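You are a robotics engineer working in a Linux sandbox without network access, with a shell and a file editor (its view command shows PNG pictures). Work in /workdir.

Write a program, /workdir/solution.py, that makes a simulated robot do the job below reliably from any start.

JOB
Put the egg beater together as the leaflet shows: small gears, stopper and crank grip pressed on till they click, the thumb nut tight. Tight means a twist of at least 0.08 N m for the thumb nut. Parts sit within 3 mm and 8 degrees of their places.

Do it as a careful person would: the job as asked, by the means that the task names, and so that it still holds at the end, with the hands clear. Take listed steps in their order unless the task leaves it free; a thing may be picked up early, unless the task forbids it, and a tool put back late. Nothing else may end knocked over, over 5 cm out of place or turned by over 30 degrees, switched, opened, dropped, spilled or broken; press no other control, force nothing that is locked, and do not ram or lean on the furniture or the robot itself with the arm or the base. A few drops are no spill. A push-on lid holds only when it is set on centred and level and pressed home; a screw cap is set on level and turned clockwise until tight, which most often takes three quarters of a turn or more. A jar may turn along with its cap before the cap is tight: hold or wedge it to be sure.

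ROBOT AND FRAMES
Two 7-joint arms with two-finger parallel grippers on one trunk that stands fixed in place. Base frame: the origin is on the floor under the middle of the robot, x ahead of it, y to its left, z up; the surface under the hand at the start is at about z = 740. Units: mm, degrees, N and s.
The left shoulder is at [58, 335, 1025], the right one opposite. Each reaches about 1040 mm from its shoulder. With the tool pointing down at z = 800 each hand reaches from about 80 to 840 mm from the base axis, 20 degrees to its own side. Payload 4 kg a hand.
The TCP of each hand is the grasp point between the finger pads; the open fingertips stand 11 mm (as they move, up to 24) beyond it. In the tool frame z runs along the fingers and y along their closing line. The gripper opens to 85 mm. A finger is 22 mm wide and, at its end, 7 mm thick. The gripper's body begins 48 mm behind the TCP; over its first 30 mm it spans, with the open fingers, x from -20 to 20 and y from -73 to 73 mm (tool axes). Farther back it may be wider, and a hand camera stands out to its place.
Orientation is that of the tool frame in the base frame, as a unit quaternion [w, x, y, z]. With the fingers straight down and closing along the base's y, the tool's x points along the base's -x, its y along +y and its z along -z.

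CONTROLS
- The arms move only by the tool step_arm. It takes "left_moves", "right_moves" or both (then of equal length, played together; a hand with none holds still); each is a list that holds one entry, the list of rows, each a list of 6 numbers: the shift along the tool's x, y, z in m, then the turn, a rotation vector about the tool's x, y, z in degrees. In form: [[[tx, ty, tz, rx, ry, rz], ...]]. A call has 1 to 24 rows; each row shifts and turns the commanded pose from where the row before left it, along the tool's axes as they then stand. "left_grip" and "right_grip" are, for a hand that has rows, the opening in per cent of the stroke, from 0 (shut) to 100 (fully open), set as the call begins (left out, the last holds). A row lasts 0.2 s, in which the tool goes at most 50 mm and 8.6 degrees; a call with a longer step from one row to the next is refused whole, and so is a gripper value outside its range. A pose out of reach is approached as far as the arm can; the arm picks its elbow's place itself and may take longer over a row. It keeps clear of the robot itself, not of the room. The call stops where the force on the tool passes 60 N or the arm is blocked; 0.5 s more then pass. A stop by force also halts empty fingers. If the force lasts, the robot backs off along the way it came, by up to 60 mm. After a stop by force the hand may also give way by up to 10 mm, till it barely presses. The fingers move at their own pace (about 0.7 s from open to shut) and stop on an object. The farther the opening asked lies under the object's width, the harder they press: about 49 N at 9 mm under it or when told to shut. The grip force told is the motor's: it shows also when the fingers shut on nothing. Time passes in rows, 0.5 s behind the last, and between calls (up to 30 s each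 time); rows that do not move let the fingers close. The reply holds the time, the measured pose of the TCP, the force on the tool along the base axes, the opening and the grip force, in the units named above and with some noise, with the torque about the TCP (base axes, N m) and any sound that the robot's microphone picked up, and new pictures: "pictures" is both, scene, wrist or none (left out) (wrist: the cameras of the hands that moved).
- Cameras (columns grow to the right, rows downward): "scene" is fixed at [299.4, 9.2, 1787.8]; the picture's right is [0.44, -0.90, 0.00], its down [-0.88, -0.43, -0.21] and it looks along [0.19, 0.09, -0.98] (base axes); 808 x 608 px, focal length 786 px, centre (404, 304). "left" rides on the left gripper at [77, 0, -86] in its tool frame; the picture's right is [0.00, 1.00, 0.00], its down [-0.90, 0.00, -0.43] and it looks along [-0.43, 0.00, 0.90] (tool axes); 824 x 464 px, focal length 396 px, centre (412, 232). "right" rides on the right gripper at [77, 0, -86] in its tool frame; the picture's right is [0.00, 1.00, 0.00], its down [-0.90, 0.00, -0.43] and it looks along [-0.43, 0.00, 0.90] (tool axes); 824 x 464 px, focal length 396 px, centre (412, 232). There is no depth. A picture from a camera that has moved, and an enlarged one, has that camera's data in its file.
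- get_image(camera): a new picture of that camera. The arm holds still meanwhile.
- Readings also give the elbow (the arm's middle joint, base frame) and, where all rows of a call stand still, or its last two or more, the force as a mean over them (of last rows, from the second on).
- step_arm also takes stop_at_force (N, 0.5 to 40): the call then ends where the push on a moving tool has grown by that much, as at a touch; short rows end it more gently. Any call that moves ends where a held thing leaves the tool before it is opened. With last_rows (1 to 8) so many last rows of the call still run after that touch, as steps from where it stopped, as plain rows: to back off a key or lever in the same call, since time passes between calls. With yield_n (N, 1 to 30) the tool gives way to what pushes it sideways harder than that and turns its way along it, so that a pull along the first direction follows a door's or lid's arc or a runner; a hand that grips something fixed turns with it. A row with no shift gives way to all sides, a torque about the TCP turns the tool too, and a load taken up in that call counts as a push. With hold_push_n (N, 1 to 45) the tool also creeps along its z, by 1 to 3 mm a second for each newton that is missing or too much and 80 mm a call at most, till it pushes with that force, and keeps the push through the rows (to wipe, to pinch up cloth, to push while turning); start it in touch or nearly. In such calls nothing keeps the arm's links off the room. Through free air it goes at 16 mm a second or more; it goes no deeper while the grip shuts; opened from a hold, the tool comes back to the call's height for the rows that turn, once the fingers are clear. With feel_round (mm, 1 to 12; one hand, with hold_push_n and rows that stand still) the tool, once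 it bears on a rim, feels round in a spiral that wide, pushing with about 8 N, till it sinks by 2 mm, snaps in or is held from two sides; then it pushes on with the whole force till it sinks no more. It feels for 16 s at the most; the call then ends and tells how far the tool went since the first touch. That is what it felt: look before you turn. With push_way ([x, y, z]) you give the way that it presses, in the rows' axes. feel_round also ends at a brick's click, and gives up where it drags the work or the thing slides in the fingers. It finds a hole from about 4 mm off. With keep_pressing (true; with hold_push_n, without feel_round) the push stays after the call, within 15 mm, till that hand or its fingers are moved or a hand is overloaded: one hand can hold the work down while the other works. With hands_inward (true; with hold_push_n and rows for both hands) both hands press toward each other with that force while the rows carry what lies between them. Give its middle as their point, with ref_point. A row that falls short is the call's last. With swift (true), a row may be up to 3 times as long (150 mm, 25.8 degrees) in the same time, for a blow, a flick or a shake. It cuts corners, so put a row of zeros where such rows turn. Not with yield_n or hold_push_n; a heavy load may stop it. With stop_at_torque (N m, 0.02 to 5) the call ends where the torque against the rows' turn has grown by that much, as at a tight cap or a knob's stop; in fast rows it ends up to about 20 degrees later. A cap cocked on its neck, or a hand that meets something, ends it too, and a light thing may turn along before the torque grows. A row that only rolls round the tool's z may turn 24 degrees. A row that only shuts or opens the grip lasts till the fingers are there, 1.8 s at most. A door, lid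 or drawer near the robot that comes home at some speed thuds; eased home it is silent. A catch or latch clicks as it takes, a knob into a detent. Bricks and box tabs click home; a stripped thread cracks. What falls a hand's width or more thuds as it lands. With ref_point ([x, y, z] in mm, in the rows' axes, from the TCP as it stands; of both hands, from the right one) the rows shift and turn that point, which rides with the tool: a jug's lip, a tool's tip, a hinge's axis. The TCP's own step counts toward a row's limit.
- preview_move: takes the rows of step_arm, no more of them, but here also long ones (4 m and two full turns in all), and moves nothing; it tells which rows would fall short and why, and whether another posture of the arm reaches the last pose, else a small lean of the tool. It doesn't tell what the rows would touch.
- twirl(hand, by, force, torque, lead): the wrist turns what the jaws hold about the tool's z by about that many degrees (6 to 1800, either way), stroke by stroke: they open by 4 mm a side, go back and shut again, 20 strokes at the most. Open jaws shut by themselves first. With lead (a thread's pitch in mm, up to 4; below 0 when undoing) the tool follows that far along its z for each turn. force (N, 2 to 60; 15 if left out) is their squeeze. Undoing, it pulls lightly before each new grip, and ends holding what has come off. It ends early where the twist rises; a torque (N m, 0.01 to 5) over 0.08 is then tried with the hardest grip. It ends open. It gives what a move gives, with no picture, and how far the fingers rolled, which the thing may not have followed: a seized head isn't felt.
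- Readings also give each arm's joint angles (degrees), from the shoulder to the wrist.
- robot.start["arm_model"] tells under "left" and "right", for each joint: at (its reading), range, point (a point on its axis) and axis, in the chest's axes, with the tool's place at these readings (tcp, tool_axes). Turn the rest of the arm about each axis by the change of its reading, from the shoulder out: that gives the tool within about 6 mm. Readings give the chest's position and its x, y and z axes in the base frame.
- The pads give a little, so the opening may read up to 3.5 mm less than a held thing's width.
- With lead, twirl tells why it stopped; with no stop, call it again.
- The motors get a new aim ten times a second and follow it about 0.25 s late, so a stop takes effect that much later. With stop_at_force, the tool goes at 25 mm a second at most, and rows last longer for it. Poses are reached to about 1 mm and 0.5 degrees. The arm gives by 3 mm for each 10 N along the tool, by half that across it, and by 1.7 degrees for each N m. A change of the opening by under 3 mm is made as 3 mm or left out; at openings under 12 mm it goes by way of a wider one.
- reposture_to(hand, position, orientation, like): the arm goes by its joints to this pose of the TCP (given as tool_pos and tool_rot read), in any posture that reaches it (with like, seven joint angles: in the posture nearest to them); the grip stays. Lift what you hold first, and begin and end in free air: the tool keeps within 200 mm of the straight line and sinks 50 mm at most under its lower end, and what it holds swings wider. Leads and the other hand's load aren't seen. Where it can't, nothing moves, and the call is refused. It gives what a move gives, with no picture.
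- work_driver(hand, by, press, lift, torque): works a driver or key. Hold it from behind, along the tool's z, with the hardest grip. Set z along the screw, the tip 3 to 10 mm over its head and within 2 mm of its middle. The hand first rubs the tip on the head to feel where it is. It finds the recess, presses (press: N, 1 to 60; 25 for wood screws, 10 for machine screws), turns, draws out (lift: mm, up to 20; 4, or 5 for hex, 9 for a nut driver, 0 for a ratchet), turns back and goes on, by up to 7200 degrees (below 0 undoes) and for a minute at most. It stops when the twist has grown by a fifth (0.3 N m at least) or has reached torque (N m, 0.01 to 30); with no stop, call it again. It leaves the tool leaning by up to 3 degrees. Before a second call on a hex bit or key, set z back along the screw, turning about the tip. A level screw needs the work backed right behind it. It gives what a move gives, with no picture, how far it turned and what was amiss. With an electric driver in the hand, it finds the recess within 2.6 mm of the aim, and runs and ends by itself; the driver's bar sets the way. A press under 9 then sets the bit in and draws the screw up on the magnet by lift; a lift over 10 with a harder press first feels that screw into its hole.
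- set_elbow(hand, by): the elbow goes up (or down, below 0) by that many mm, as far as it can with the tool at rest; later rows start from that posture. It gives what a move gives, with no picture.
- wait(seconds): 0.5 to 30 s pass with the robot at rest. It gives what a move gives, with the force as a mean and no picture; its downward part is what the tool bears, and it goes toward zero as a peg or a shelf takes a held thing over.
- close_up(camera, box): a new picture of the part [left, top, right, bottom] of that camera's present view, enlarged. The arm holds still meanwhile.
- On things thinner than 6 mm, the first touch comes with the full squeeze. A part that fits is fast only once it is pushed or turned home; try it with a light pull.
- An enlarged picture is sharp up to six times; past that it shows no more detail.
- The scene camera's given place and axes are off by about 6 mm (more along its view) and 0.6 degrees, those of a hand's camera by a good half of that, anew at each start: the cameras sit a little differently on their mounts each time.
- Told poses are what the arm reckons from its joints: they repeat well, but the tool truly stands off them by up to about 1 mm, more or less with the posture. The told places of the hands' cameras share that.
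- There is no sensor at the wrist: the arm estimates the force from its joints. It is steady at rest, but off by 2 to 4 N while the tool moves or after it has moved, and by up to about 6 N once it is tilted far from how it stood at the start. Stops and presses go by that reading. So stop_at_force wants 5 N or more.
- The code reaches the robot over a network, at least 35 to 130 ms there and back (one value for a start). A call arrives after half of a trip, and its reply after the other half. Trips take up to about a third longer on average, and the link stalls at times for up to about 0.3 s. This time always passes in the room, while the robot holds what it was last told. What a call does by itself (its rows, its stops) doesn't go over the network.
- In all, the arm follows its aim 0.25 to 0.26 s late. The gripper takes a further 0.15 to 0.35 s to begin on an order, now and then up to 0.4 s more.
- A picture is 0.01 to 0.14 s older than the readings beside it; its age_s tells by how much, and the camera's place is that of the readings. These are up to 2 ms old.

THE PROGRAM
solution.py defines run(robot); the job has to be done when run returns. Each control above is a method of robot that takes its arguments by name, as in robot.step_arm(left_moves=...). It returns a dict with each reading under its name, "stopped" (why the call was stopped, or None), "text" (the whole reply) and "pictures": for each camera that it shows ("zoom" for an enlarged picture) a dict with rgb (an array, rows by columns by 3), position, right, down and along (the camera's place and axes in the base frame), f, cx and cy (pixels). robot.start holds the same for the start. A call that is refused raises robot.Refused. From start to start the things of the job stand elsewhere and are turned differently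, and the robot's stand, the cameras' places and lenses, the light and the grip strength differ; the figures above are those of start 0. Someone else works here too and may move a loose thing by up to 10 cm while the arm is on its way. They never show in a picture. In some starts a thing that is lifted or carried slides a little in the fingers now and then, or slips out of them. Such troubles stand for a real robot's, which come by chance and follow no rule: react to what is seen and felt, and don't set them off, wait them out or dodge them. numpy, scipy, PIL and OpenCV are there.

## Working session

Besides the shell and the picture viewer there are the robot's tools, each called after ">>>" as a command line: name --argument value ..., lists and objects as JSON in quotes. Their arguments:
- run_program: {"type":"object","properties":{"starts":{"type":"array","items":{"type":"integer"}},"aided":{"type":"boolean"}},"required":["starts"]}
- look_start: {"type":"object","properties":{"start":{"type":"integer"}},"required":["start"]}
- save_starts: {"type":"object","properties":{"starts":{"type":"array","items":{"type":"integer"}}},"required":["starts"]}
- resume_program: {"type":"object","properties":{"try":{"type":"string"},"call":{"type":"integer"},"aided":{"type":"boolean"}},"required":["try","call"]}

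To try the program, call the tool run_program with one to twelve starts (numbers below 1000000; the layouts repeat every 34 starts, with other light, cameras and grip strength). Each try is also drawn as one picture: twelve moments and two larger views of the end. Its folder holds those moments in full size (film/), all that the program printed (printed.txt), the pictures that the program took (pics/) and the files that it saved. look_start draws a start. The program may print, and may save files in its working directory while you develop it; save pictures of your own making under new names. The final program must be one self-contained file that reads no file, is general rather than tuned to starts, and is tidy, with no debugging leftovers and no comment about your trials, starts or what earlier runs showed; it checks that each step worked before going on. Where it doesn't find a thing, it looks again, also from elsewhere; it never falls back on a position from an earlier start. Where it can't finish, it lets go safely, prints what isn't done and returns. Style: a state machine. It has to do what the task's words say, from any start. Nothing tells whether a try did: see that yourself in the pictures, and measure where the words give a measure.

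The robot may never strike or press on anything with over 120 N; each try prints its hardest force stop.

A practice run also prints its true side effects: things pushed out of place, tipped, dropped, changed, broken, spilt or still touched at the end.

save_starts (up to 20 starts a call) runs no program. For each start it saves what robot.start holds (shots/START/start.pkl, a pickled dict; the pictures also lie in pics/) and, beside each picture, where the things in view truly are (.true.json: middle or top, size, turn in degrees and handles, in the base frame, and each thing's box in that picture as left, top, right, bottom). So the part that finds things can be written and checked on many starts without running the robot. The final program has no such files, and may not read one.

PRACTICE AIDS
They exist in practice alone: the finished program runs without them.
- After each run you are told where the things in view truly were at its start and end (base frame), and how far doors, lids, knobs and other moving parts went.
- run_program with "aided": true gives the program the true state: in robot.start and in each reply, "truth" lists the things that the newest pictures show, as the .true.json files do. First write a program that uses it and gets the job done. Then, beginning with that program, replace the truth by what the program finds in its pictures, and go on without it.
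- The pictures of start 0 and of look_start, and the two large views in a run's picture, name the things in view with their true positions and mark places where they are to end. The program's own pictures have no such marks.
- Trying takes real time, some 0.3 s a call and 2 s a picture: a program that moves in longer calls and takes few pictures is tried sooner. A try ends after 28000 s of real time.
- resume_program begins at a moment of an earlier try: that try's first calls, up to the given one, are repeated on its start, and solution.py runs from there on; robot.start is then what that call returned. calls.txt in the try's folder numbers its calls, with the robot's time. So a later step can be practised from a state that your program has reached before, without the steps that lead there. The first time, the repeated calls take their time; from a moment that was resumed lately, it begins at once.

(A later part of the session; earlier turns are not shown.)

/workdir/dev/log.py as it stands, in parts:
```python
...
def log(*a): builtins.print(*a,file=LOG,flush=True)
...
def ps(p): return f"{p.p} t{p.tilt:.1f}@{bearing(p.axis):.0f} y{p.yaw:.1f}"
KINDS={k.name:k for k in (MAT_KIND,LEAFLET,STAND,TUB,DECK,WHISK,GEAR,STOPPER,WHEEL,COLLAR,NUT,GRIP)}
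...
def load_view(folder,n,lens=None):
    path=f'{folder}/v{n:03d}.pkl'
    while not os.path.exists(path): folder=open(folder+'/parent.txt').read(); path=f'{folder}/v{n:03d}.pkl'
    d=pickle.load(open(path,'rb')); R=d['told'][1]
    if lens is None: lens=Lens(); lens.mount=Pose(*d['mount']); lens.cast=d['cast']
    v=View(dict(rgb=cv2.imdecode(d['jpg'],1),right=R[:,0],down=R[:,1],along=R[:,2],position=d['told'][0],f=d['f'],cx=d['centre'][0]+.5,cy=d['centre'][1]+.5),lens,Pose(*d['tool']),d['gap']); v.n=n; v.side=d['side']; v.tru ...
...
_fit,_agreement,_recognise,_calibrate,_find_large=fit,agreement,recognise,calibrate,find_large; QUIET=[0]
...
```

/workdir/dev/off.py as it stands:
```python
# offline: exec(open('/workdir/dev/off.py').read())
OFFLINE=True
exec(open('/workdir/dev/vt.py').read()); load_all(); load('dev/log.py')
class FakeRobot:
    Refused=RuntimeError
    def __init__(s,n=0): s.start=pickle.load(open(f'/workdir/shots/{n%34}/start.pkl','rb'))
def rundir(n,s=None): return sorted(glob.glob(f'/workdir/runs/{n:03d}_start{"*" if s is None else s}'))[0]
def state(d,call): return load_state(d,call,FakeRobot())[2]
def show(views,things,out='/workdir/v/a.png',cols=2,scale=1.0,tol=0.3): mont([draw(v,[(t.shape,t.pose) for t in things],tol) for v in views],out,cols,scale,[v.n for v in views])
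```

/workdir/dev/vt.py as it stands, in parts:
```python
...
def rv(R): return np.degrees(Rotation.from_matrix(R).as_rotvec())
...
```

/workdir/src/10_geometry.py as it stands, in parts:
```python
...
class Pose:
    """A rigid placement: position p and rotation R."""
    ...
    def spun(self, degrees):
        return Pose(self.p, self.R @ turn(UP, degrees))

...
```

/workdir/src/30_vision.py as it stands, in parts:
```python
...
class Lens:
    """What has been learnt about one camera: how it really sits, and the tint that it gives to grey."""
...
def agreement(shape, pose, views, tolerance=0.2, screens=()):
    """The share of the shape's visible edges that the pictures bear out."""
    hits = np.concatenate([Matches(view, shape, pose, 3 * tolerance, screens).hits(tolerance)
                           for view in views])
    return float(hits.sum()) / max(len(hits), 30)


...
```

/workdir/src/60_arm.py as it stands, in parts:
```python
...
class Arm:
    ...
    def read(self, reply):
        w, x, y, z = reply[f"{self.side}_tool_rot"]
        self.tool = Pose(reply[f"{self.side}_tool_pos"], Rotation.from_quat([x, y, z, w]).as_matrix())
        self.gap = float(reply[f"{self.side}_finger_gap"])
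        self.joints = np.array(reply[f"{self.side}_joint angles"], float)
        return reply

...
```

>>> run_program --starts '[4,5,10,45,15,16,17,18,25,26,30,31]' --aided true

```text
start 4: the program ran to its end; ended at 157 s after 105 calls; force stops 0; side effects: none; picture: runs/014_start4/film.png
truly, at the start (base frame, mm): beater tub middle [609.0, -35.0, 788.0], turned -57.0 degrees; gear deck middle [594.0, 334.0, 774.0], turned -86.0 degrees; whisk head middle [475.0, -305.0, 767.0], turned -77.0 degrees; whisk head middle [856.0, -353.0, 776.0], turned 128.0 degrees; crank wheel middle [420.0, 296.0, 764.0], turned 11.0 degrees; steel collar middle [732.0, 45.0, 751.0], turned -95.0 degrees; small gear middle [436.0, -27.0, 754.0], turned 75.0 degrees; small gear middle [454.0, -89.0, 754.0], turned 102.0 degrees; thumb nut middle [478.0, 79.0, 756.0], turned -16.0 degrees; crank grip middle [433.0, -159.0, 758.0], turned 115.0 degrees; filler stopper middle [752.0, -43.0, 752.0], turned 89.0 degrees; whisk stand middle [663.0, -253.0, 782.0], turned -91.0 degrees; egg beater board middle [568.0, -16.0, 744.0], turned -91.0 degrees; red napkin middle [606.0, -522.0, 756.0], its own corners [[567.0, -550.0, 741.0], [511.0, -484.0, 741.0], [587.0, -426.0, 750.0], [716.0, -612.0, 741.0]], 27% lying open
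truly, at the end (base frame, mm): beater tub middle [609.0, -35.0, 788.0], turned -57.0 degrees; gear deck middle [594.0, 334.0, 774.0], turned -86.0 degrees; whisk head middle [475.0, -305.0, 767.0], turned -77.0 degrees; whisk head middle [855.0, -373.0, 776.0], turned 139.0 degrees; crank wheel middle [420.0, 296.0, 764.0], turned 11.0 degrees; steel collar middle [732.0, 45.0, 751.0], turned -95.0 degrees; small gear middle [436.0, -27.0, 754.0], turned 75.0 degrees; small gear middle [454.0, -89.0, 754.0], turned 102.0 degrees; thumb nut middle [478.0, 79.0, 756.0], turned -16.0 degrees; crank grip middle [433.0, -159.0, 758.0], turned 115.0 degrees; filler stopper middle [752.0, -43.0, 752.0], turned 89.0 degrees; whisk stand middle [663.0, -253.0, 782.0], turned -91.0 degrees; egg beater board middle [568.0, -16.0, 744.0], turned -91.0 degrees; red napkin middle [606.0, -522.0, 756.0], its own corners [[567.0, -550.0, 741.0], [511.0, -484.0, 741.0], [587.0, -426.0, 750.0], [716.0, -612.0, 741.0]], 27% lying open; egg bread half middle [430.0, -715.0, 748.0], turned -86.0 degrees; egg beater leaflet middle [872.0, 85.0, 873.0], turned -89.0 degrees
turn f(self,*a)
  File "solution.py", line 1744, in calibrate
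    self.lookout.calibrate(arm)
    ~~~~~~~~~~~~~~~~~~~~~~^^^^^
  File "solution.py", line 1427, in calibrate
    raise Trouble(f"the {arm.side} camera could not be calibrated")
<run_path>.Trouble: the left camera could not be calibrated

start 5: the program ran to its end; ended at 180 s after 139 calls; force stops 0; side effects: none; picture: runs/014_start5/film.png
truly, at the start (base frame, mm): beater tub middle [454.0, 125.0, 788.0], turned -178.0 degrees; gear deck middle [589.0, 399.0, 774.0], turned -121.0 degrees; whisk head middle [610.0, -249.0, 786.0], turned -113.0 degrees; whisk head middle [508.0, -176.0, 767.0], turned -75.0 degrees; crank wheel middle [309.0, 202.0, 761.0], turned -98.0 degrees; steel collar middle [494.0, 263.0, 751.0], turned -122.0 degrees; small gear middle [573.0, -22.0, 754.0], turned 141.0 degrees; small gear middle [621.0, 141.0, 754.0], turned -106.0 degrees; thumb nut middle [450.0, -68.0, 756.0], turned -87.0 degrees; crank grip middle [635.0, -8.0, 758.0], turned 107.0 degrees; filler stopper middle [676.0, -70.0, 752.0], turned 89.0 degrees; whisk stand middle [590.0, -136.0, 782.0], turned -91.0 degrees; egg beater board middle [493.0, 100.0, 744.0], turned -91.0 degrees
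truly, at the end (base frame, mm): beater tub middle [454.0, 125.0, 788.0], turned -178.0 degrees; gear deck middle [589.0, 399.0, 774.0], turned -121.0 degrees; whisk head middle [610.0, -249.0, 786.0], turned -113.0 degrees; whisk head middle [508.0, -176.0, 767.0], turned -75.0 degrees; crank wheel middle [309.0, 202.0, 761.0], turned -98.0 degrees; steel collar middle [494.0, 263.0, 751.0], turned -122.0 degrees; small gear middle [573.0, -22.0, 754.0], turned 141.0 degrees; small gear middle [621.0, 141.0, 754.0], turned -106.0 degrees; thumb nut middle [450.0, -68.0, 756.0], turned -87.0 degrees; crank grip middle [635.0, -8.0, 758.0], turned 107.0 degrees; filler stopper middle [676.0, -70.0, 752.0], turned 89.0 degrees; whisk stand middle [590.0, -136.0, 782.0], turned -91.0 degrees; red napkin middle [556.0, -472.0, 756.0], its own corners [[517.0, -500.0, 741.0], [461.0, -435.0, 741.0], [537.0, -376.0, 750.0], [666.0, -562.0, 741.0]], 27% lying open; egg beater board middle [493.0, 100.0, 744.0], turned -91.0 degrees; egg carrier middle [575.0, 675.0, 770.0], turned -90.0 degrees; egg beater leaflet middle [838.0, 49.0, 873.0], turned -88.0 degrees

start 10: the program ran to its end; ended at 237 s after 167 calls; force stops 0; side effects: none; picture: runs/014_start10/film.png
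truly, at the start (base frame, mm): beater tub middle [425.0, -56.0, 788.0], turned -74.0 degrees; gear deck middle [562.0, 289.0, 774.0], turned -171.0 degrees; whisk head middle [516.0, -235.0, 785.0], turned -143.0 degrees; whisk head middle [564.0, 142.0, 767.0], turned -131.0 degrees; crank wheel middle [472.0, 124.0, 764.0], turned -9.0 degrees; steel collar middle [332.0, 259.0, 751.0], turned 46.0 degrees; small gear middle [625.0, 40.0, 754.0], turned -111.0 degrees; small gear middle [621.0, -192.0, 754.0], turned -13.0 degrees; thumb nut middle [400.0, 285.0, 756.0], turned 55.0 degrees; crank grip middle [275.0, 163.0, 754.0], turned -151.0 degrees; filler stopper middle [291.0, -16.0, 757.0], turned 58.0 degrees; whisk stand middle [554.0, -123.0, 782.0], turned -91.0 degrees; egg beater board middle [459.0, 113.0, 744.0], turned -91.0 degrees; egg beater leaflet middle [804.0, 167.0, 873.0], turned -82.0 degrees; red napkin middle [506.0, -422.0, 756.0], its own corners [[467.0, -450.0, 741.0], [411.0, -385.0, 741.0], [487.0, -326.0, 750.0], [616.0, -512.0, 741.0]], 27% lying open
truly, at the end (base frame, mm): beater tub middle [425.0, -56.0, 788.0], turned -74.0 degrees; gear deck middle [562.0, 289.0, 774.0], turned -171.0 degrees; whisk head middle [516.0, -235.0, 785.0], turned -143.0 degrees; whisk head middle [564.0, 142.0, 767.0], turned -131.0 degrees; crank wheel middle [472.0, 124.0, 764.0], turned -9.0 degrees; steel collar middle [332.0, 259.0, 751.0], turned 46.0 degrees; small gear middle [625.0, 40.0, 754.0], turned -111.0 degrees; small gear middle [621.0, -192.0, 754.0], turned -13.0 degrees; thumb nut middle [400.0, 285.0, 756.0], turned 55.0 degrees; crank grip middle [275.0, 163.0, 754.0], turned -151.0 degrees; filler stopper middle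 [291.0, -16.0, 757.0], turned 58.0 degrees; whisk stand middle [554.0, -123.0, 782.0], turned -91.0 degrees; red napkin middle [506.0, -422.0, 756.0], its own corners [[467.0, -450.0, 741.0], [411.0, -385.0, 741.0], [487.0, -326.0, 750.0], [616.0, -512.0, 741.0]], 27% lying open; egg bread half middle [506.0, -615.0, 748.0], turned -88.0 degrees; egg bread half middle [594.0, -615.0, 748.0], turned -92.0 degrees; egg bread half middle [418.0, -615.0, 748.0], turned -93.0 degrees

start 45: the program ran to its end; ended at 44 s after 31 calls; force stops 0; side effects: none; picture: runs/014_start45/film.png
truly, at the start (base frame, mm): beater tub middle [746.0, -99.0, 788.0], turned -89.0 degrees; gear deck middle [699.0, 89.0, 774.0], turned 94.0 degrees; whisk head middle [505.0, -246.0, 767.0], turned 114.0 degrees; whisk head middle [578.0, -88.0, 767.0], turned -122.0 degrees; crank wheel middle [527.0, 204.0, 764.0], turned -31.0 degrees; steel collar middle [641.0, -145.0, 751.0], turned 79.0 degrees; small gear middle [744.0, -454.0, 754.0], turned -25.0 degrees; small gear middle [785.0, -339.0, 752.0], turned -169.0 degrees; thumb nut middle [564.0, -345.0, 756.0], turned 21.0 degrees; crank grip middle [551.0, -288.0, 758.0], turned -81.0 degrees; filler stopper middle [416.0, 34.0, 749.0], turned -21.0 degrees; egg beater board middle [605.0, -91.0, 744.0], turned -89.0 degrees
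truly, at the end (base frame, mm): beater tub middle [746.0, -99.0, 788.0], turned -89.0 degrees; gear deck middle [699.0, 89.0, 774.0], turned 94.0 degrees; whisk head middle [505.0, -246.0, 767.0], turned 114.0 degrees; whisk head middle [578.0, -88.0, 767.0], turned -122.0 degrees; crank wheel middle [527.0, 204.0, 764.0], turned -31.0 degrees; steel collar middle [641.0, -145.0, 751.0], turned 79.0 degrees; small gear middle [744.0, -454.0, 754.0], turned -25.0 degrees; small gear middle [785.0, -339.0, 752.0], turned -169.0 degrees; thumb nut middle [564.0, -345.0, 756.0], turned 21.0 degrees; crank grip middle [551.0, -288.0, 758.0], turned -81.0 degrees; filler stopper middle [416.0, 34.0, 749.0], turned -21.0 degrees; whisk stand middle [709.0, -324.0, 782.0], turned -89.0 degrees; egg beater leaflet middle [943.0, -97.0, 873.0], turned -97.0 degrees; egg beater board middle [605.0, -91.0, 744.0], turned -89.0 degrees; egg carrier middle [675.0, 525.0, 770.0], turned -90.0 degrees
File "solution.py", line 1701, in run
    state = state()
  File "solution.py", line 1971, in g
    return f(self,*a)
  File "solution.py", line 1739, in survey
    raise Trouble("the tub, the stand or the deck is not to be seen")
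<run_path>.Trouble: the tub, the stand or the deck is not to be seen

start 15: the program ran to its end; ended at 176 s after 138 calls; force stops 0; side effects: none; picture: runs/014_start15/film.png
truly, at the start (base frame, mm): beater tub middle [584.0, 109.0, 788.0], turned -84.0 degrees; gear deck middle [631.0, 346.0, 774.0], turned -78.0 degrees; whisk head middle [517.0, -109.0, 767.0], turned -86.0 degrees; whisk head middle [520.0, -19.0, 767.0], turned 5.0 degrees; crank wheel middle [487.0, 408.0, 764.0], turned -5.0 degrees; steel collar middle [692.0, 82.0, 751.0], turned 128.0 degrees; small gear middle [730.0, -156.0, 754.0], turned -127.0 degrees; small gear middle [479.0, -209.0, 754.0], turned -154.0 degrees; thumb nut middle [714.0, 174.0, 756.0], turned 163.0 degrees; crank grip middle [364.0, 178.0, 750.0], turned 103.0 degrees; filler stopper middle [437.0, 35.0, 760.0], turned -65.0 degrees; whisk stand middle [663.0, -186.0, 782.0], turned -91.0 degrees; egg beater board middle [565.0, 50.0, 744.0], turned -91.0 degrees
truly, at the end (base frame, mm): beater tub middle [584.0, 109.0, 788.0], turned -84.0 degrees; gear deck middle [631.0, 346.0, 774.0], turned -78.0 degrees; whisk head middle [517.0, -109.0, 767.0], turned -86.0 degrees; whisk head middle [520.0, -19.0, 767.0], turned 5.0 degrees; crank wheel middle [487.0, 408.0, 764.0], turned -5.0 degrees; steel collar middle [692.0, 82.0, 751.0], turned 128.0 degrees; small gear middle [730.0, -156.0, 754.0], turned -127.0 degrees; small gear middle [479.0, -209.0, 754.0], turned -154.0 degrees; thumb nut middle [714.0, 174.0, 756.0], turned 163.0 degrees; crank grip middle [364.0, 178.0, 750.0], turned 103.0 degrees; filler stopper middle [437.0, 35.0, 760.0], turned -65.0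 degrees; whisk stand middle [663.0, -186.0, 782.0], turned -91.0 degrees; red napkin middle [606.0, -472.0, 756.0], its own corners [[567.0, -500.0, 741.0], [511.0, -435.0, 741.0], [587.0, -376.0, 750.0], [716.0, -562.0, 741.0]], 27% lying open; egg beater board middle [565.0, 50.0, 744.0], turned -91.0 degrees; egg carrier middle [625.0, 675.0, 770.0], turned -90.0 degrees

start 16: the program ran to its end; ended at 175 s after 139 calls; force stops 0; side effects: none; picture: runs/014_start16/film.png
truly, at the start (base frame, mm): beater tub middle [645.0, -129.0, 788.0], turned -89.0 degrees; gear deck middle [729.0, 165.0, 774.0], turned -91.0 degrees; whisk head middle [742.0, -194.0, 767.0], turned -127.0 degrees; whisk head middle [829.0, -327.0, 776.0], turned 72.0 degrees; crank wheel middle [468.0, 97.0, 764.0], turned 33.0 degrees; steel collar middle [605.0, 120.0, 751.0], turned -105.0 degrees; small gear middle [605.0, 21.0, 754.0], turned -163.0 degrees; small gear middle [635.0, -451.0, 754.0], turned -124.0 degrees; thumb nut middle [558.0, -400.0, 756.0], turned 52.0 degrees; crank grip middle [540.0, -63.0, 758.0], turned -33.0 degrees; filler stopper middle [522.0, -225.0, 757.0], turned -49.0 degrees; whisk stand middle [719.0, -363.0, 782.0], turned -89.0 degrees; egg beater board middle [615.0, -130.0, 744.0], turned -89.0 degrees
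truly, at the end (base frame, mm): beater tub middle [645.0, -129.0, 788.0], turned -89.0 degrees; gear deck middle [729.0, 165.0, 774.0], turned -91.0 degrees; whisk head middle [742.0, -194.0, 767.0], turned -127.0 degrees; whisk head middle [829.0, -327.0, 776.0], turned 72.0 degrees; crank wheel middle [468.0, 97.0, 764.0], turned 33.0 degrees; steel collar middle [605.0, 120.0, 751.0], turned -105.0 degrees; small gear middle [605.0, 21.0, 754.0], turned -163.0 degrees; small gear middle [635.0, -451.0, 754.0], turned -124.0 degrees; thumb nut middle [558.0, -400.0, 756.0], turned 52.0 degrees; crank grip middle [540.0, -63.0, 758.0], turned -33.0 degrees; filler stopper middle [522.0, -225.0, 757.0], turned -49.0 degrees; whisk stand middle [719.0, -363.0, 782.0], turned -89.0 degrees; red napkin middle [656.0, -672.0, 756.0], its own corners [[617.0, -700.0, 741.0], [561.0, -635.0, 741.0], [637.0, -576.0, 750.0], [766.0, -762.0, 741.0]], 27% lying open; egg beater board middle [615.0, -130.0, 744.0], turned -89.0 degrees; egg carrier middle [675.0, 475.0, 770.0], turned -90.0 degrees; egg bread half middle [656.0, -865.0, 748.0], turned -88.0 degrees

start 17: the program ran to its end; ended at 186 s after 142 calls; force stops 0; side effects: none; picture: runs/014_start17/film.png
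truly, at the start (base frame, mm): beater tub middle [461.0, -40.0, 788.0], turned -2.0 degrees; gear deck middle [552.0, 264.0, 774.0], turned -71.0 degrees; whisk head middle [651.0, -241.0, 768.0], turned -84.0 degrees; whisk head middle [664.0, -5.0, 763.0], turned 52.0 degrees; crank wheel middle [371.0, 260.0, 764.0], turned -76.0 degrees; steel collar middle [425.0, 345.0, 751.0], turned -98.0 degrees; small gear middle [335.0, 44.0, 754.0], turned 120.0 degrees; small gear middle [509.0, -282.0, 754.0], turned 36.0 degrees; thumb nut middle [386.0, -130.0, 756.0], turned 25.0 degrees; crank grip middle [642.0, 78.0, 758.0], turned 19.0 degrees; filler stopper middle [423.0, -255.0, 757.0], turned -88.0 degrees; whisk stand middle [593.0, -227.0, 782.0], turned -91.0 degrees; red napkin middle [556.0, -472.0, 756.0], its own corners [[517.0, -500.0, 741.0], [461.0, -435.0, 741.0], [537.0, -376.0, 750.0], [666.0, -562.0, 741.0]], 27% lying open; egg beater board middle [495.0, 9.0, 744.0], turned -91.0 degrees
truly, at the end (base frame, mm): beater tub middle [461.0, -40.0, 788.0], turned -2.0 degrees; gear deck middle [552.0, 264.0, 774.0], turned -71.0 degrees; whisk head middle [651.0, -241.0, 768.0], turned -84.0 degrees; whisk head middle [664.0, -5.0, 763.0], turned 52.0 degrees; crank wheel middle [371.0, 260.0, 764.0], turned -76.0 degrees; steel collar middle [425.0, 345.0, 751.0], turned -98.0 degrees; small gear middle [335.0, 44.0, 754.0], turned 120.0 degrees; small gear middle [509.0, -282.0, 754.0], turned 36.0 degrees; thumb nut middle [386.0, -130.0, 756.0], turned 25.0 degrees; crank grip middle [642.0, 78.0, 758.0], turned 19.0 degrees; filler stopper middle [423.0, -255.0, 757.0], turned -88.0 degrees; whisk stand middle [593.0, -227.0, 782.0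], turned -91.0 degrees; red napkin middle [556.0, -472.0, 756.0], its own corners [[517.0, -500.0, 741.0], [461.0, -435.0, 741.0], [537.0, -376.0, 750.0], [666.0, -562.0, 741.0]], 27% lying open; egg beater board middle [495.0, 9.0, 744.0], turned -91.0 degrees; egg bread half middle [556.0, -665.0, 748.0], turned -88.0 degrees; egg bread half middle [644.0, -665.0, 748.0], turned -92.0 degrees

start 18: the program ran to its end; ended at 106 s after 76 calls; force stops 0; side effects: none; picture: runs/014_start18/film.png
truly, at the start (base frame, mm): beater tub middle [500.0, 43.0, 788.0], turned -19.0 degrees; gear deck middle [704.0, 156.0, 774.0], turned 72.0 degrees; whisk head middle [482.0, -294.0, 767.0], turned 65.0 degrees; whisk head middle [790.0, -468.0, 759.0], turned -32.0 degrees; crank wheel middle [466.0, 228.0, 764.0], turned 151.0 degrees; steel collar middle [740.0, -51.0, 751.0], turned -84.0 degrees; small gear middle [518.0, -201.0, 754.0], turned 59.0 degrees; small gear middle [493.0, -141.0, 754.0], turned -70.0 degrees; thumb nut middle [613.0, -322.0, 756.0], turned 161.0 degrees; crank grip middle [728.0, -91.0, 758.0], turned 54.0 degrees; filler stopper middle [417.0, -324.0, 752.0], turned -88.0 degrees; egg beater board middle [602.0, -62.0, 744.0], turned -88.0 degrees; whisk stand middle [709.0, -294.0, 782.0], turned -88.0 degrees; red napkin middle [656.0, -622.0, 756.0], its own corners [[617.0, -650.0, 741.0], [561.0, -585.0, 741.0], [637.0, -526.0, 750.0], [766.0, -712.0, 741.0]], 27% lying open
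truly, at the end (base frame, mm): beater tub middle [500.0, 43.0, 788.0], turned -19.0 degrees; gear deck middle [704.0, 156.0, 774.0], turned 72.0 degrees; whisk head middle [482.0, -294.0, 767.0], turned 65.0 degrees; whisk head middle [790.0, -468.0, 759.0], turned -32.0 degrees; crank wheel middle [466.0, 228.0, 764.0], turned 151.0 degrees; steel collar middle [740.0, -51.0, 751.0], turned -84.0 degrees; small gear middle [518.0, -201.0, 754.0], turned 59.0 degrees; small gear middle [493.0, -141.0, 754.0], turned -70.0 degrees; thumb nut middle [613.0, -322.0, 756.0], turned 161.0 degrees; crank grip middle [728.0, -91.0, 758.0], turned 54.0 degrees; filler stopper middle [417.0, -324.0, 752.0], turned -88.0 degrees; egg beater board middle [602.0, -62.0, 744.0], turned -88.0 degrees; egg beater leaflet middle [957.0, -124.0, 873.0], turned -84.0 degrees; egg carrier middle [675.0, 525.0, 770.0], turned -90.0 degrees; cooker dome middle [865.0, 515.0, 795.0], turned -90.0 degrees; whisk stand middle [709.0, -294.0, 782.0], turned -88.0 degrees
urn f(self,*a)
  File "solution.py", line 1744, in calibrate
    self.lookout.calibrate(arm)
    ~~~~~~~~~~~~~~~~~~~~~~^^^^^
  File "solution.py", line 1427, in calibrate
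    raise Trouble(f"the {arm.side} camera could not be calibrated")
<run_path>.Trouble: the right camera could not be calibrated

start 25: the program ran to its end; ended at 183 s after 137 calls; force stops 0; side effects: none; picture: runs/014_start25/film.png
truly, at the start (base frame, mm): beater tub middle [544.0, -89.0, 788.0], turned -91.0 degrees; gear deck middle [605.0, 145.0, 774.0], turned -91.0 degrees; whisk head middle [527.0, -460.0, 763.0], turned -41.0 degrees; whisk head middle [524.0, -261.0, 767.0], turned 115.0 degrees; crank wheel middle [479.0, 171.0, 764.0], turned -47.0 degrees; steel collar middle [347.0, -245.0, 751.0], turned 112.0 degrees; small gear middle [600.0, -207.0, 754.0], turned 153.0 degrees; small gear middle [691.0, -88.0, 752.0], turned 37.0 degrees; thumb nut middle [340.0, -7.0, 754.0], turned 121.0 degrees; crank grip middle [472.0, 80.0, 758.0], turned -160.0 degrees; filler stopper middle [694.0, -302.0, 751.0], turned -30.0 degrees; egg beater board middle [514.0, -88.0, 744.0], turned -91.0 degrees; whisk stand middle [609.0, -325.0, 782.0], turned -91.0 degrees; egg beater leaflet middle [851.0, 17.0, 873.0], turned -95.0 degrees; red napkin middle [556.0, -571.0, 756.0], its own corners [[517.0, -600.0, 741.0], [461.0, -534.0, 741.0], [538.0, -474.0, 741.0], [666.0, -662.0, 741.0]], 27% lying open
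truly, at the end (base frame, mm): beater tub middle [544.0, -89.0, 788.0], turned -91.0 degrees; gear deck middle [605.0, 145.0, 774.0], turned -91.0 degrees; whisk head middle [527.0, -460.0, 763.0], turned -41.0 degrees; whisk head middle [524.0, -261.0, 767.0], turned 115.0 degrees; crank wheel middle [479.0, 171.0, 764.0], turned -47.0 degrees; steel collar middle [347.0, -245.0, 751.0], turned 112.0 degrees; small gear middle [600.0, -207.0, 754.0], turned 153.0 degrees; small gear middle [691.0, -88.0, 752.0], turned 37.0 degrees; thumb nut middle [340.0, -7.0, 754.0], turned 121.0 degrees; crank grip middle [472.0, 80.0, 758.0], turned -160.0 degrees; filler stopper middle [694.0, -302.0, 751.0], turned -30.0 degrees; red napkin middle [556.0, -571.0, 756.0], its own corners [[517.0, -600.0, 741.0], [461.0, -534.0, 741.0], [538.0, -474.0, 741.0], [666.0, -662.0, 741.0]], 27% lying open; whisk stand middle [609.0, -325.0, 782.0], turned -91.0 degrees; egg bread half middle [468.0, -765.0, 748.0], turned -93.0 degrees; egg bread half middle [556.0, -765.0, 748.0], turned -88.0 degrees; egg bread half middle [380.0, -765.0, 748.0], turned -86.0 degrees

start 26: the program ran to its end; ended at 186 s after 138 calls; force stops 0; side effects: none; picture: runs/014_start26/film.png
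truly, at the start (base frame, mm): beater tub middle [589.0, -135.0, 788.0], turned -87.0 degrees; gear deck middle [641.0, 139.0, 774.0], turned 21.0 degrees; whisk head middle [666.0, -261.0, 767.0], turned 103.0 degrees; whisk head middle [484.0, -322.0, 767.0], turned 53.0 degrees; crank wheel middle [408.0, 115.0, 764.0], turned -146.0 degrees; steel collar middle [548.0, -21.0, 751.0], turned -107.0 degrees; small gear middle [646.0, -17.0, 754.0], turned 176.0 degrees; small gear middle [712.0, -168.0, 754.0], turned 9.0 degrees; thumb nut middle [469.0, -80.0, 756.0], turned -70.0 degrees; crank grip middle [666.0, -170.0, 758.0], turned 139.0 degrees; filler stopper middle [378.0, -327.0, 749.0], turned 162.0 degrees; whisk stand middle [671.0, -366.0, 782.0], turned -87.0 degrees; egg beater board middle [559.0, -137.0, 744.0], turned -87.0 degrees
truly, at the end (base frame, mm): beater tub middle [589.0, -135.0, 788.0], turned -87.0 degrees; gear deck middle [641.0, 139.0, 774.0], turned 21.0 degrees; whisk head middle [666.0, -261.0, 767.0], turned 103.0 degrees; whisk head middle [484.0, -322.0, 767.0], turned 53.0 degrees; crank wheel middle [408.0, 115.0, 764.0], turned -146.0 degrees; steel collar middle [548.0, -21.0, 751.0], turned -107.0 degrees; small gear middle [646.0, -17.0, 754.0], turned 176.0 degrees; small gear middle [712.0, -168.0, 754.0], turned 9.0 degrees; thumb nut middle [469.0, -80.0, 756.0], turned -70.0 degrees; crank grip middle [666.0, -170.0, 758.0], turned 139.0 degrees; filler stopper middle [378.0, -327.0, 749.0], turned 162.0 degrees; egg beater board middle [559.0, -137.0, 744.0], turned -87.0 degrees; whisk stand middle [671.0, -366.0, 782.0], turned -87.0 degrees; red napkin middle [606.0, -622.0, 756.0], its own corners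 [[567.0, -650.0, 741.0], [511.0, -584.0, 741.0], [587.0, -526.0, 750.0], [716.0, -712.0, 741.0]], 27% lying open; egg carrier middle [625.0, 525.0, 770.0], turned -90.0 degrees; egg carrier middle [625.0, 715.0, 770.0], turned -90.0 degrees

start 30: the program ran to its end; ended at 41 s after 32 calls; force stops 0; side effects: none; picture: runs/014_start30/film.png
truly, at the start (base frame, mm): beater tub middle [478.0, 22.0, 788.0], turned 65.0 degrees; gear deck middle [666.0, 252.0, 774.0], turned 96.0 degrees; whisk head middle [412.0, -240.0, 767.0], turned -109.0 degrees; whisk head middle [616.0, -373.0, 786.0], turned -126.0 degrees; crank wheel middle [505.0, 286.0, 764.0], turned -30.0 degrees; steel collar middle [729.0, 97.0, 751.0], turned -61.0 degrees; small gear middle [695.0, -99.0, 754.0], turned 37.0 degrees; small gear middle [518.0, -298.0, 754.0], turned 24.0 degrees; thumb nut middle [449.0, -322.0, 756.0], turned -6.0 degrees; crank grip middle [702.0, 33.0, 758.0], turned 11.0 degrees; filler stopper middle [429.0, -162.0, 757.0], turned -122.0 degrees; egg beater board middle [557.0, -29.0, 744.0], turned -93.0 degrees; whisk stand middle [645.0, -269.0, 782.0], turned -93.0 degrees
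truly, at the end (base frame, mm): beater tub middle [478.0, 22.0, 788.0], turned 65.0 degrees; gear deck middle [666.0, 252.0, 774.0], turned 96.0 degrees; whisk head middle [412.0, -240.0, 767.0], turned -109.0 degrees; whisk head middle [616.0, -373.0, 786.0], turned -126.0 degrees; crank wheel middle [505.0, 286.0, 764.0], turned -30.0 degrees; steel collar middle [729.0, 97.0, 751.0], turned -61.0 degrees; small gear middle [695.0, -99.0, 754.0], turned 37.0 degrees; small gear middle [518.0, -298.0, 754.0], turned 24.0 degrees; thumb nut middle [449.0, -322.0, 756.0], turned -6.0 degrees; crank grip middle [702.0, 33.0, 758.0], turned 11.0 degrees; filler stopper middle [429.0, -162.0, 757.0], turned -122.0 degrees; whisk stand middle [645.0, -269.0, 782.0], turned -93.0 degrees; egg beater leaflet middle [904.0, -96.0, 873.0], turned -96.0 degrees; egg beater board middle [557.0, -29.0, 744.0], turned -93.0 degrees; egg carrier middle [625.0, 575.0, 770.0], turned -90.0 degrees
File "solution.py", line 1701, in run
    state = state()
  File "solution.py", line 1971, in g
    return f(self,*a)
  File "solution.py", line 1739, in survey
    raise Trouble("the tub, the stand or the deck is not to be seen")
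<run_path>.Trouble: the tub, the stand or the deck is not to be seen

start 31: the program ran to its end; ended at 175 s after 137 calls; force stops 0; side effects: none; picture: runs/014_start31/film.png
truly, at the start (base frame, mm): beater tub middle [429.0, 54.0, 788.0], turned -91.0 degrees; gear deck middle [508.0, 281.0, 774.0], turned 99.0 degrees; whisk head middle [526.0, -78.0, 786.0], turned -3.0 degrees; whisk head middle [560.0, -200.0, 765.0], turned -139.0 degrees; crank wheel middle [332.0, 218.0, 764.0], turned 166.0 degrees; steel collar middle [245.0, 51.0, 751.0], turned 161.0 degrees; small gear middle [520.0, 18.0, 754.0], turned -152.0 degrees; small gear middle [261.0, -7.0, 754.0], turned 64.0 degrees; thumb nut middle [366.0, -220.0, 756.0], turned 65.0 degrees; crank grip middle [598.0, -28.0, 750.0], turned -38.0 degrees; filler stopper middle [315.0, -39.0, 757.0], turned 179.0 degrees; whisk stand middle [495.0, -182.0, 782.0], turned -91.0 degrees; egg beater board middle [399.0, 55.0, 744.0], turned -91.0 degrees; red napkin middle [456.0, -472.0, 756.0], its own corners [[417.0, -500.0, 741.0], [361.0, -435.0, 741.0], [437.0, -376.0, 750.0], [566.0, -562.0, 741.0]], 27% lying open; egg beater leaflet middle [744.0, 101.0, 873.0], turned -97.0 degrees
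truly, at the end (base frame, mm): beater tub middle [429.0, 54.0, 788.0], turned -91.0 degrees; gear deck middle [508.0, 281.0, 774.0], turned 99.0 degrees; whisk head middle [526.0, -78.0, 786.0], turned -3.0 degrees; whisk head middle [560.0, -200.0, 765.0], turned -139.0 degrees; crank wheel middle [332.0, 218.0, 764.0], turned 166.0 degrees; steel collar middle [245.0, 51.0, 751.0], turned 161.0 degrees; small gear middle [520.0, 18.0, 754.0], turned -152.0 degrees; small gear middle [261.0, -7.0, 754.0], turned 64.0 degrees; thumb nut middle [366.0, -220.0, 756.0], turned 65.0 degrees; crank grip middle [598.0, -28.0, 750.0], turned -38.0 degrees; filler stopper middle [315.0, -39.0, 757.0], turned 179.0 degrees; whisk stand middle [495.0, -182.0, 782.0], turned -91.0 degrees; red napkin middle [456.0, -472.0, 756.0], its own corners [[417.0, -500.0, 741.0], [361.0, -435.0, 741.0], [437.0, -376.0, 750.0], [566.0, -562.0, 741.0]], 27% lying open; egg beater board middle [399.0, 55.0, 744.0], turned -91.0 degrees; egg carrier middle [475.0, 675.0, 770.0], turned -90.0 degrees; cooker dome middle [665.0, 665.0, 795.0], turned -90.0 degrees
```

```bash
cd /workdir
for d in runs/014_*; do echo $d $(grep -E '^   large' $d/log.txt | awk '{print $2 substr($0,index($0," 0."),5)}' | tr '\n' ' '); grep -E '^   calibrate' $d/log.txt | sed 's/.*mount//' ; done
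```

```text
runs/014_start10 mat 0.81 leaflet 0.79 mat 0.75 whisk 0.66 deck 0.76 tub 0.59
 [ 2.44 -2.43 -5.46] [ 0.35 -0.76  0.79] [0.91, 0.96, 0.42, 0.18, 0.25, 0.29, 0.93]
 [ 1.79 -4.47 -5.24] [ 0.2  -0.43  0.07] [0.94, 0.86, 0.84, 0.92, 0.9, 0.85, 0.88]
 [ 2.4  -1.26  0.58] [ 0.32  0.07 -0.54] [0.93, 0.89, 0.94, 0.9, 0.86, 0.87, 0.89]
runs/014_start15 mat 0.89 leaflet 0.93 mat 0.58 whisk 0.61 deck 0.90 tub 0.72
 [-0.04  1.56  2.8 ] [-0.21 -0.11 -0.25] [0.89, 0.96, 0.94, 0.87, 0.95, 0.95, 0.92]
 [-2.41 -0.23  2.13] [-0.02 -0.24  0.12] [0.95, 0.83, 0.89, 0.85, 0.92, 0.89, 0.9]
runs/014_start16 mat 0.77 leaflet 0.85 mat 0.82 whisk 0.88 deck 0.94 tub 0.83
 [ 2.09 -1.59  3.73] [-0.06 -0.03  0.03] [0.89, 0.97, 0.93, 0.88, 0.97, 0.95, 0.97]
 [ 0.96 -2.17 -2.31] [-0.02  0.09 -0.64] [0.96, 0.86, 0.96, 0.89, 0.9, 0.91, 0.89]
runs/014_start17 mat 0.80 leaflet 0.99 mat 0.91 whisk 0.84 deck 0.87 tub 0.76
 [ 0.92  1.24 -0.38] [-0.03 -0.42  1.07] [0.9, 0.91, 0.92, 0.88, 0.96, 0.95, 0.96]
 [-0.99  2.27 -3.5 ] [-0.09 -0.12 -0.22] [0.95, 0.9, 0.93, 0.89, 0.9, 0.92, 0.89]
runs/014_start18 mat 0.55 leaflet 0.83 mat 0.65 whisk 0.60 deck 0.79 tub 0.63
 [3.94 3.4  8.48] [ 1.03 -0.54  0.75] [0.91, 0.76, 0.17, 0.16, 0.26, 0.36, 0.95]
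 [2.6  0.3  6.88] [ 0.3   0.09 -0.66] [0.81, 0.84, 0.26, 0.2, 0.31, 0.42, 0.84]
runs/014_start25 mat 0.92 leaflet 0.88 mat 0.77 whisk 0.79 deck 0.85 tub 0.80
 [-0.17  3.38  0.24] [ 0.06 -0.01 -0.43] [0.89, 0.91, 0.94, 0.86, 0.97, 0.94, 0.95]
 [ 2.87 -2.    0.62] [-0.16  0.09 -0.32] [0.97, 0.93, 0.92, 0.88, 0.88, 0.91, 0.9]
runs/014_start26 mat 0.89 leaflet la mat 0.85 whisk 0.82 deck 0.90 tub 0.75
 [ 0.21 -0.29  4.42] [ 0.16  0.44 -0.12] [0.86, 0.93, 0.94, 0.85, 0.97, 0.95, 0.97]
 [ 0.65  0.58 -1.29] [-0.01  0.05 -0.1 ] [0.94, 0.87, 0.9, 0.91, 0.91, 0.9, 0.89]
runs/014_start30 mat 0.87 leaflet la mat 0.69 whisk 0.45 deck 0.93 tub 0.69
runs/014_start31 mat 0.89 leaflet la mat 0.80 whisk 0.88 deck 0.90 tub 0.82
 [ 0.12 -1.09  2.16] [-0.07 -0.13  0.81] [0.92, 0.94, 0.95, 0.87, 0.97, 0.94, 0.92]
 [-3.05  0.1  -1.37] [0.07 0.05 0.12] [0.93, 0.88, 0.91, 0.89, 0.91, 0.9, 0.91]
runs/014_start4 mat 0.64 leaflet la mat 0.56 whisk 0.56 deck 0.90 tub 0.62
 [ 0.39 -3.55  3.58] [-0.18 -0.18  0.31] [0.92, 0.9, 0.92, 0.89, 0.95, 0.92, 0.93]
 [-0.32  5.96 -3.72] [ 1.18  0.75 -2.64] [0.89, 0.77, 0.32, 0.37, 0.17, 0.22, 0.9]
 [ 6.45 11.12 -5.78] [ 2.52 -0.98  1.29] [0.29, 0.36, 0.57, 0.42, 0.25, 0.16, 0.34]
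runs/014_start45 mat 0.51 leaflet 0.60 mat 0.67 whisk 0.46 deck 0.65 tub 0.54
runs/014_start5 mat 0.84 leaflet 0.92 mat 0.74 whisk 0.83 deck 0.96 tub 0.86
 [ 2.45  0.31 -2.88] [ 0.04 -0.06  0.07] [0.91, 0.96, 0.92, 0.88, 0.96, 0.93, 0.95]
 [ 0.1  -0.94 -0.62] [-0.15 -0.01 -0.49] [0.96, 0.87, 0.93, 0.89, 0.93, 0.91, 0.9]
```

```bash
cd /workdir && cat > /tmp/c1.py <<'E'
exec(open('/workdir/dev/off.py').read())
import re
for s in (10,18,4,16):
    d=rundir(14,s); L=open(d+'/log.txt').read()
    for m in re.finditer(r'fit (deck|whisk stand) v\[(.*?)\] L \[(.*?)\] \S+ y(\S+) d\[(.*?)\]',L):
        kind=KINDS[m[1]]; ns=eval(m[2]); p=np.array(m[3].split(),float)-np.array(m[5].split(),float); pose0=Pose(p).spun(float(m[4]))
        for reaches in [(4,3,2,1.5,1,1,.7,.7,.7),(14,12,10,8,6,5,4,3,2,1.5,1,.7,.7)]:
            lens=Lens(); V=[load_view(d,n,lens) for n in ns]; t=time.time()
            pose=_calibrate(kind.shape,pose0,V,reaches)
            print(s,kind.name,lens.mount.p,rv(lens.mount.R),[round(agreement(kind.shape,pose,[v],.7),2) for v in V],ps(pose),round(time.time()-t,1))
E
python3 /tmp/c1.py
```

```text
10 whisk stand [ 1.26 -4.47 -5.57] [ 0.23 -0.32 -0.1 ] [0.91, 0.96, 0.96, 0.9, 0.96, 0.93, 0.94] [ 553.98 -124.4   747.34] t0.1@165 y88.9 0.2
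10 whisk stand [ 1.27 -4.48 -5.57] [ 0.23 -0.32 -0.09] [0.91, 0.96, 0.96, 0.9, 0.96, 0.93, 0.94] [ 553.98 -124.4   747.34] t0.1@168 y88.9 0.3
10 deck [-0.46 -0.76 -2.14] [0.63 0.05 0.43] [0.37, 0.39, 0.39, 0.41, 0.25, 0.83, 0.27] [561.66 291.36 756.1 ] t0.5@51 y-171.2 0.2
10 deck [ 1.79 -4.51 -5.23] [ 0.19 -0.43  0.09] [0.94, 0.86, 0.85, 0.92, 0.9, 0.84, 0.88] [562.51 288.38 758.32] t0.1@-70 y-171.0 0.4
10 deck [ 2.39 -1.3   0.55] [ 0.32  0.07 -0.58] [0.93, 0.89, 0.92, 0.89, 0.86, 0.87, 0.89] [562.3  289.08 760.99] t0.1@158 y-170.4 0.2
10 deck [ 2.4  -1.3   0.54] [ 0.32  0.07 -0.58] [0.93, 0.89, 0.92, 0.9, 0.87, 0.87, 0.89] [562.29 289.08 760.99] t0.1@157 y-170.4 0.4
18 whisk stand [0.89 3.36 1.43] [1.12 0.25 1.41] [0.45, 0.31, 0.22, 0.14, 0.26, 0.3, 0.55] [ 706.01 -293.71  748.58] t3.0@-7 y90.1 0.2
18 whisk stand [ 6.76 -1.16  5.75] [ 0.17 -0.16  1.03] [0.9, 0.63, 0.88, 0.87, 0.94, 0.94, 0.95] [ 708.64 -296.57  748.27] t0.2@33 y90.9 0.3
18 deck [ 1.45 -5.23  0.69] [-0.91 -0.04 -3.62] [0.31, 0.35, 0.28, 0.29, 0.22, 0.35, 0.36] [705.87 155.53 758.66] t2.5@34 y75.8 0.3
18 deck [ 5.35 -0.3   6.15] [ 0.36  0.17 -0.71] [0.82, 0.74, 0.8, 0.73, 0.84, 0.84, 0.82] [704.27 153.56 759.63] t0.4@122 y73.0 0.4
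4 whisk stand [ 0.4  -3.55  3.58] [-0.18 -0.18  0.32] [0.92, 0.9, 0.92, 0.89, 0.95, 0.92, 0.93] [ 662.25 -252.64  748.44] t0.2@-66 y88.4 0.2
4 whisk stand [ 0.36 -3.54  3.57] [-0.18 -0.17  0.3 ] [0.92, 0.9, 0.92, 0.89, 0.95, 0.92, 0.93] [ 662.25 -252.65  748.44] t0.1@-68 y88.4 0.3
4 deck [ 0.61  5.51 -3.85] [ 1.03  0.66 -2.47] [0.89, 0.77, 0.37, 0.35, 0.18, 0.28, 0.9] [597.07 337.53 758.82] t0.9@-179 y-83.4 0.3
4 deck [ 5.82  3.64 -4.81] [0.26 0.1  0.28] [0.89, 0.85, 0.95, 0.9, 0.93, 0.87, 0.89] [594.88 335.07 760.12] t0.2@-154 y-86.2 0.4
4 whisk stand [ 1.47  4.87 -3.26] [ 0.87  0.2  -1.13] [0.14, 0.27, 0.44, 0.43, 0.27, 0.33, 0.12] [ 661.99 -253.44  749.69] t1.7@108 y89.7 0.2
4 whisk stand [ 4.8   4.17 -4.72] [ 0.42  0.32 -0.33] [0.91, 0.98, 0.93, 0.91, 0.99, 0.93, 0.87] [ 663.69 -253.35  749.28] t0.3@164 y89.1 0.3
16 whisk stand [ 2.09 -1.59  3.73] [-0.06 -0.03  0.03] [0.89, 0.97, 0.93, 0.88, 0.97, 0.95, 0.97] [ 718.34 -364.32  747.24] t0.1@117 y91.1 0.2
16 whisk stand [ 2.09 -1.59  3.73] [-0.06 -0.03  0.03] [0.89, 0.97, 0.93, 0.88, 0.97, 0.95, 0.97] [ 718.34 -364.32  747.24] t0.1@117 y91.1 0.3
16 deck [ 0.96 -2.17 -2.31] [-0.02  0.09 -0.64] [0.96, 0.86, 0.96, 0.89, 0.9, 0.91, 0.89] [729.16 163.49 759.81] t0.3@50 y-91.0 0.3
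16 deck [ 0.96 -2.17 -2.31] [-0.02  0.09 -0.64] [0.96, 0.86, 0.96, 0.89, 0.9, 0.91, 0.89] [729.16 163.49 759.81] t0.3@50 y-91.0 0.4
```

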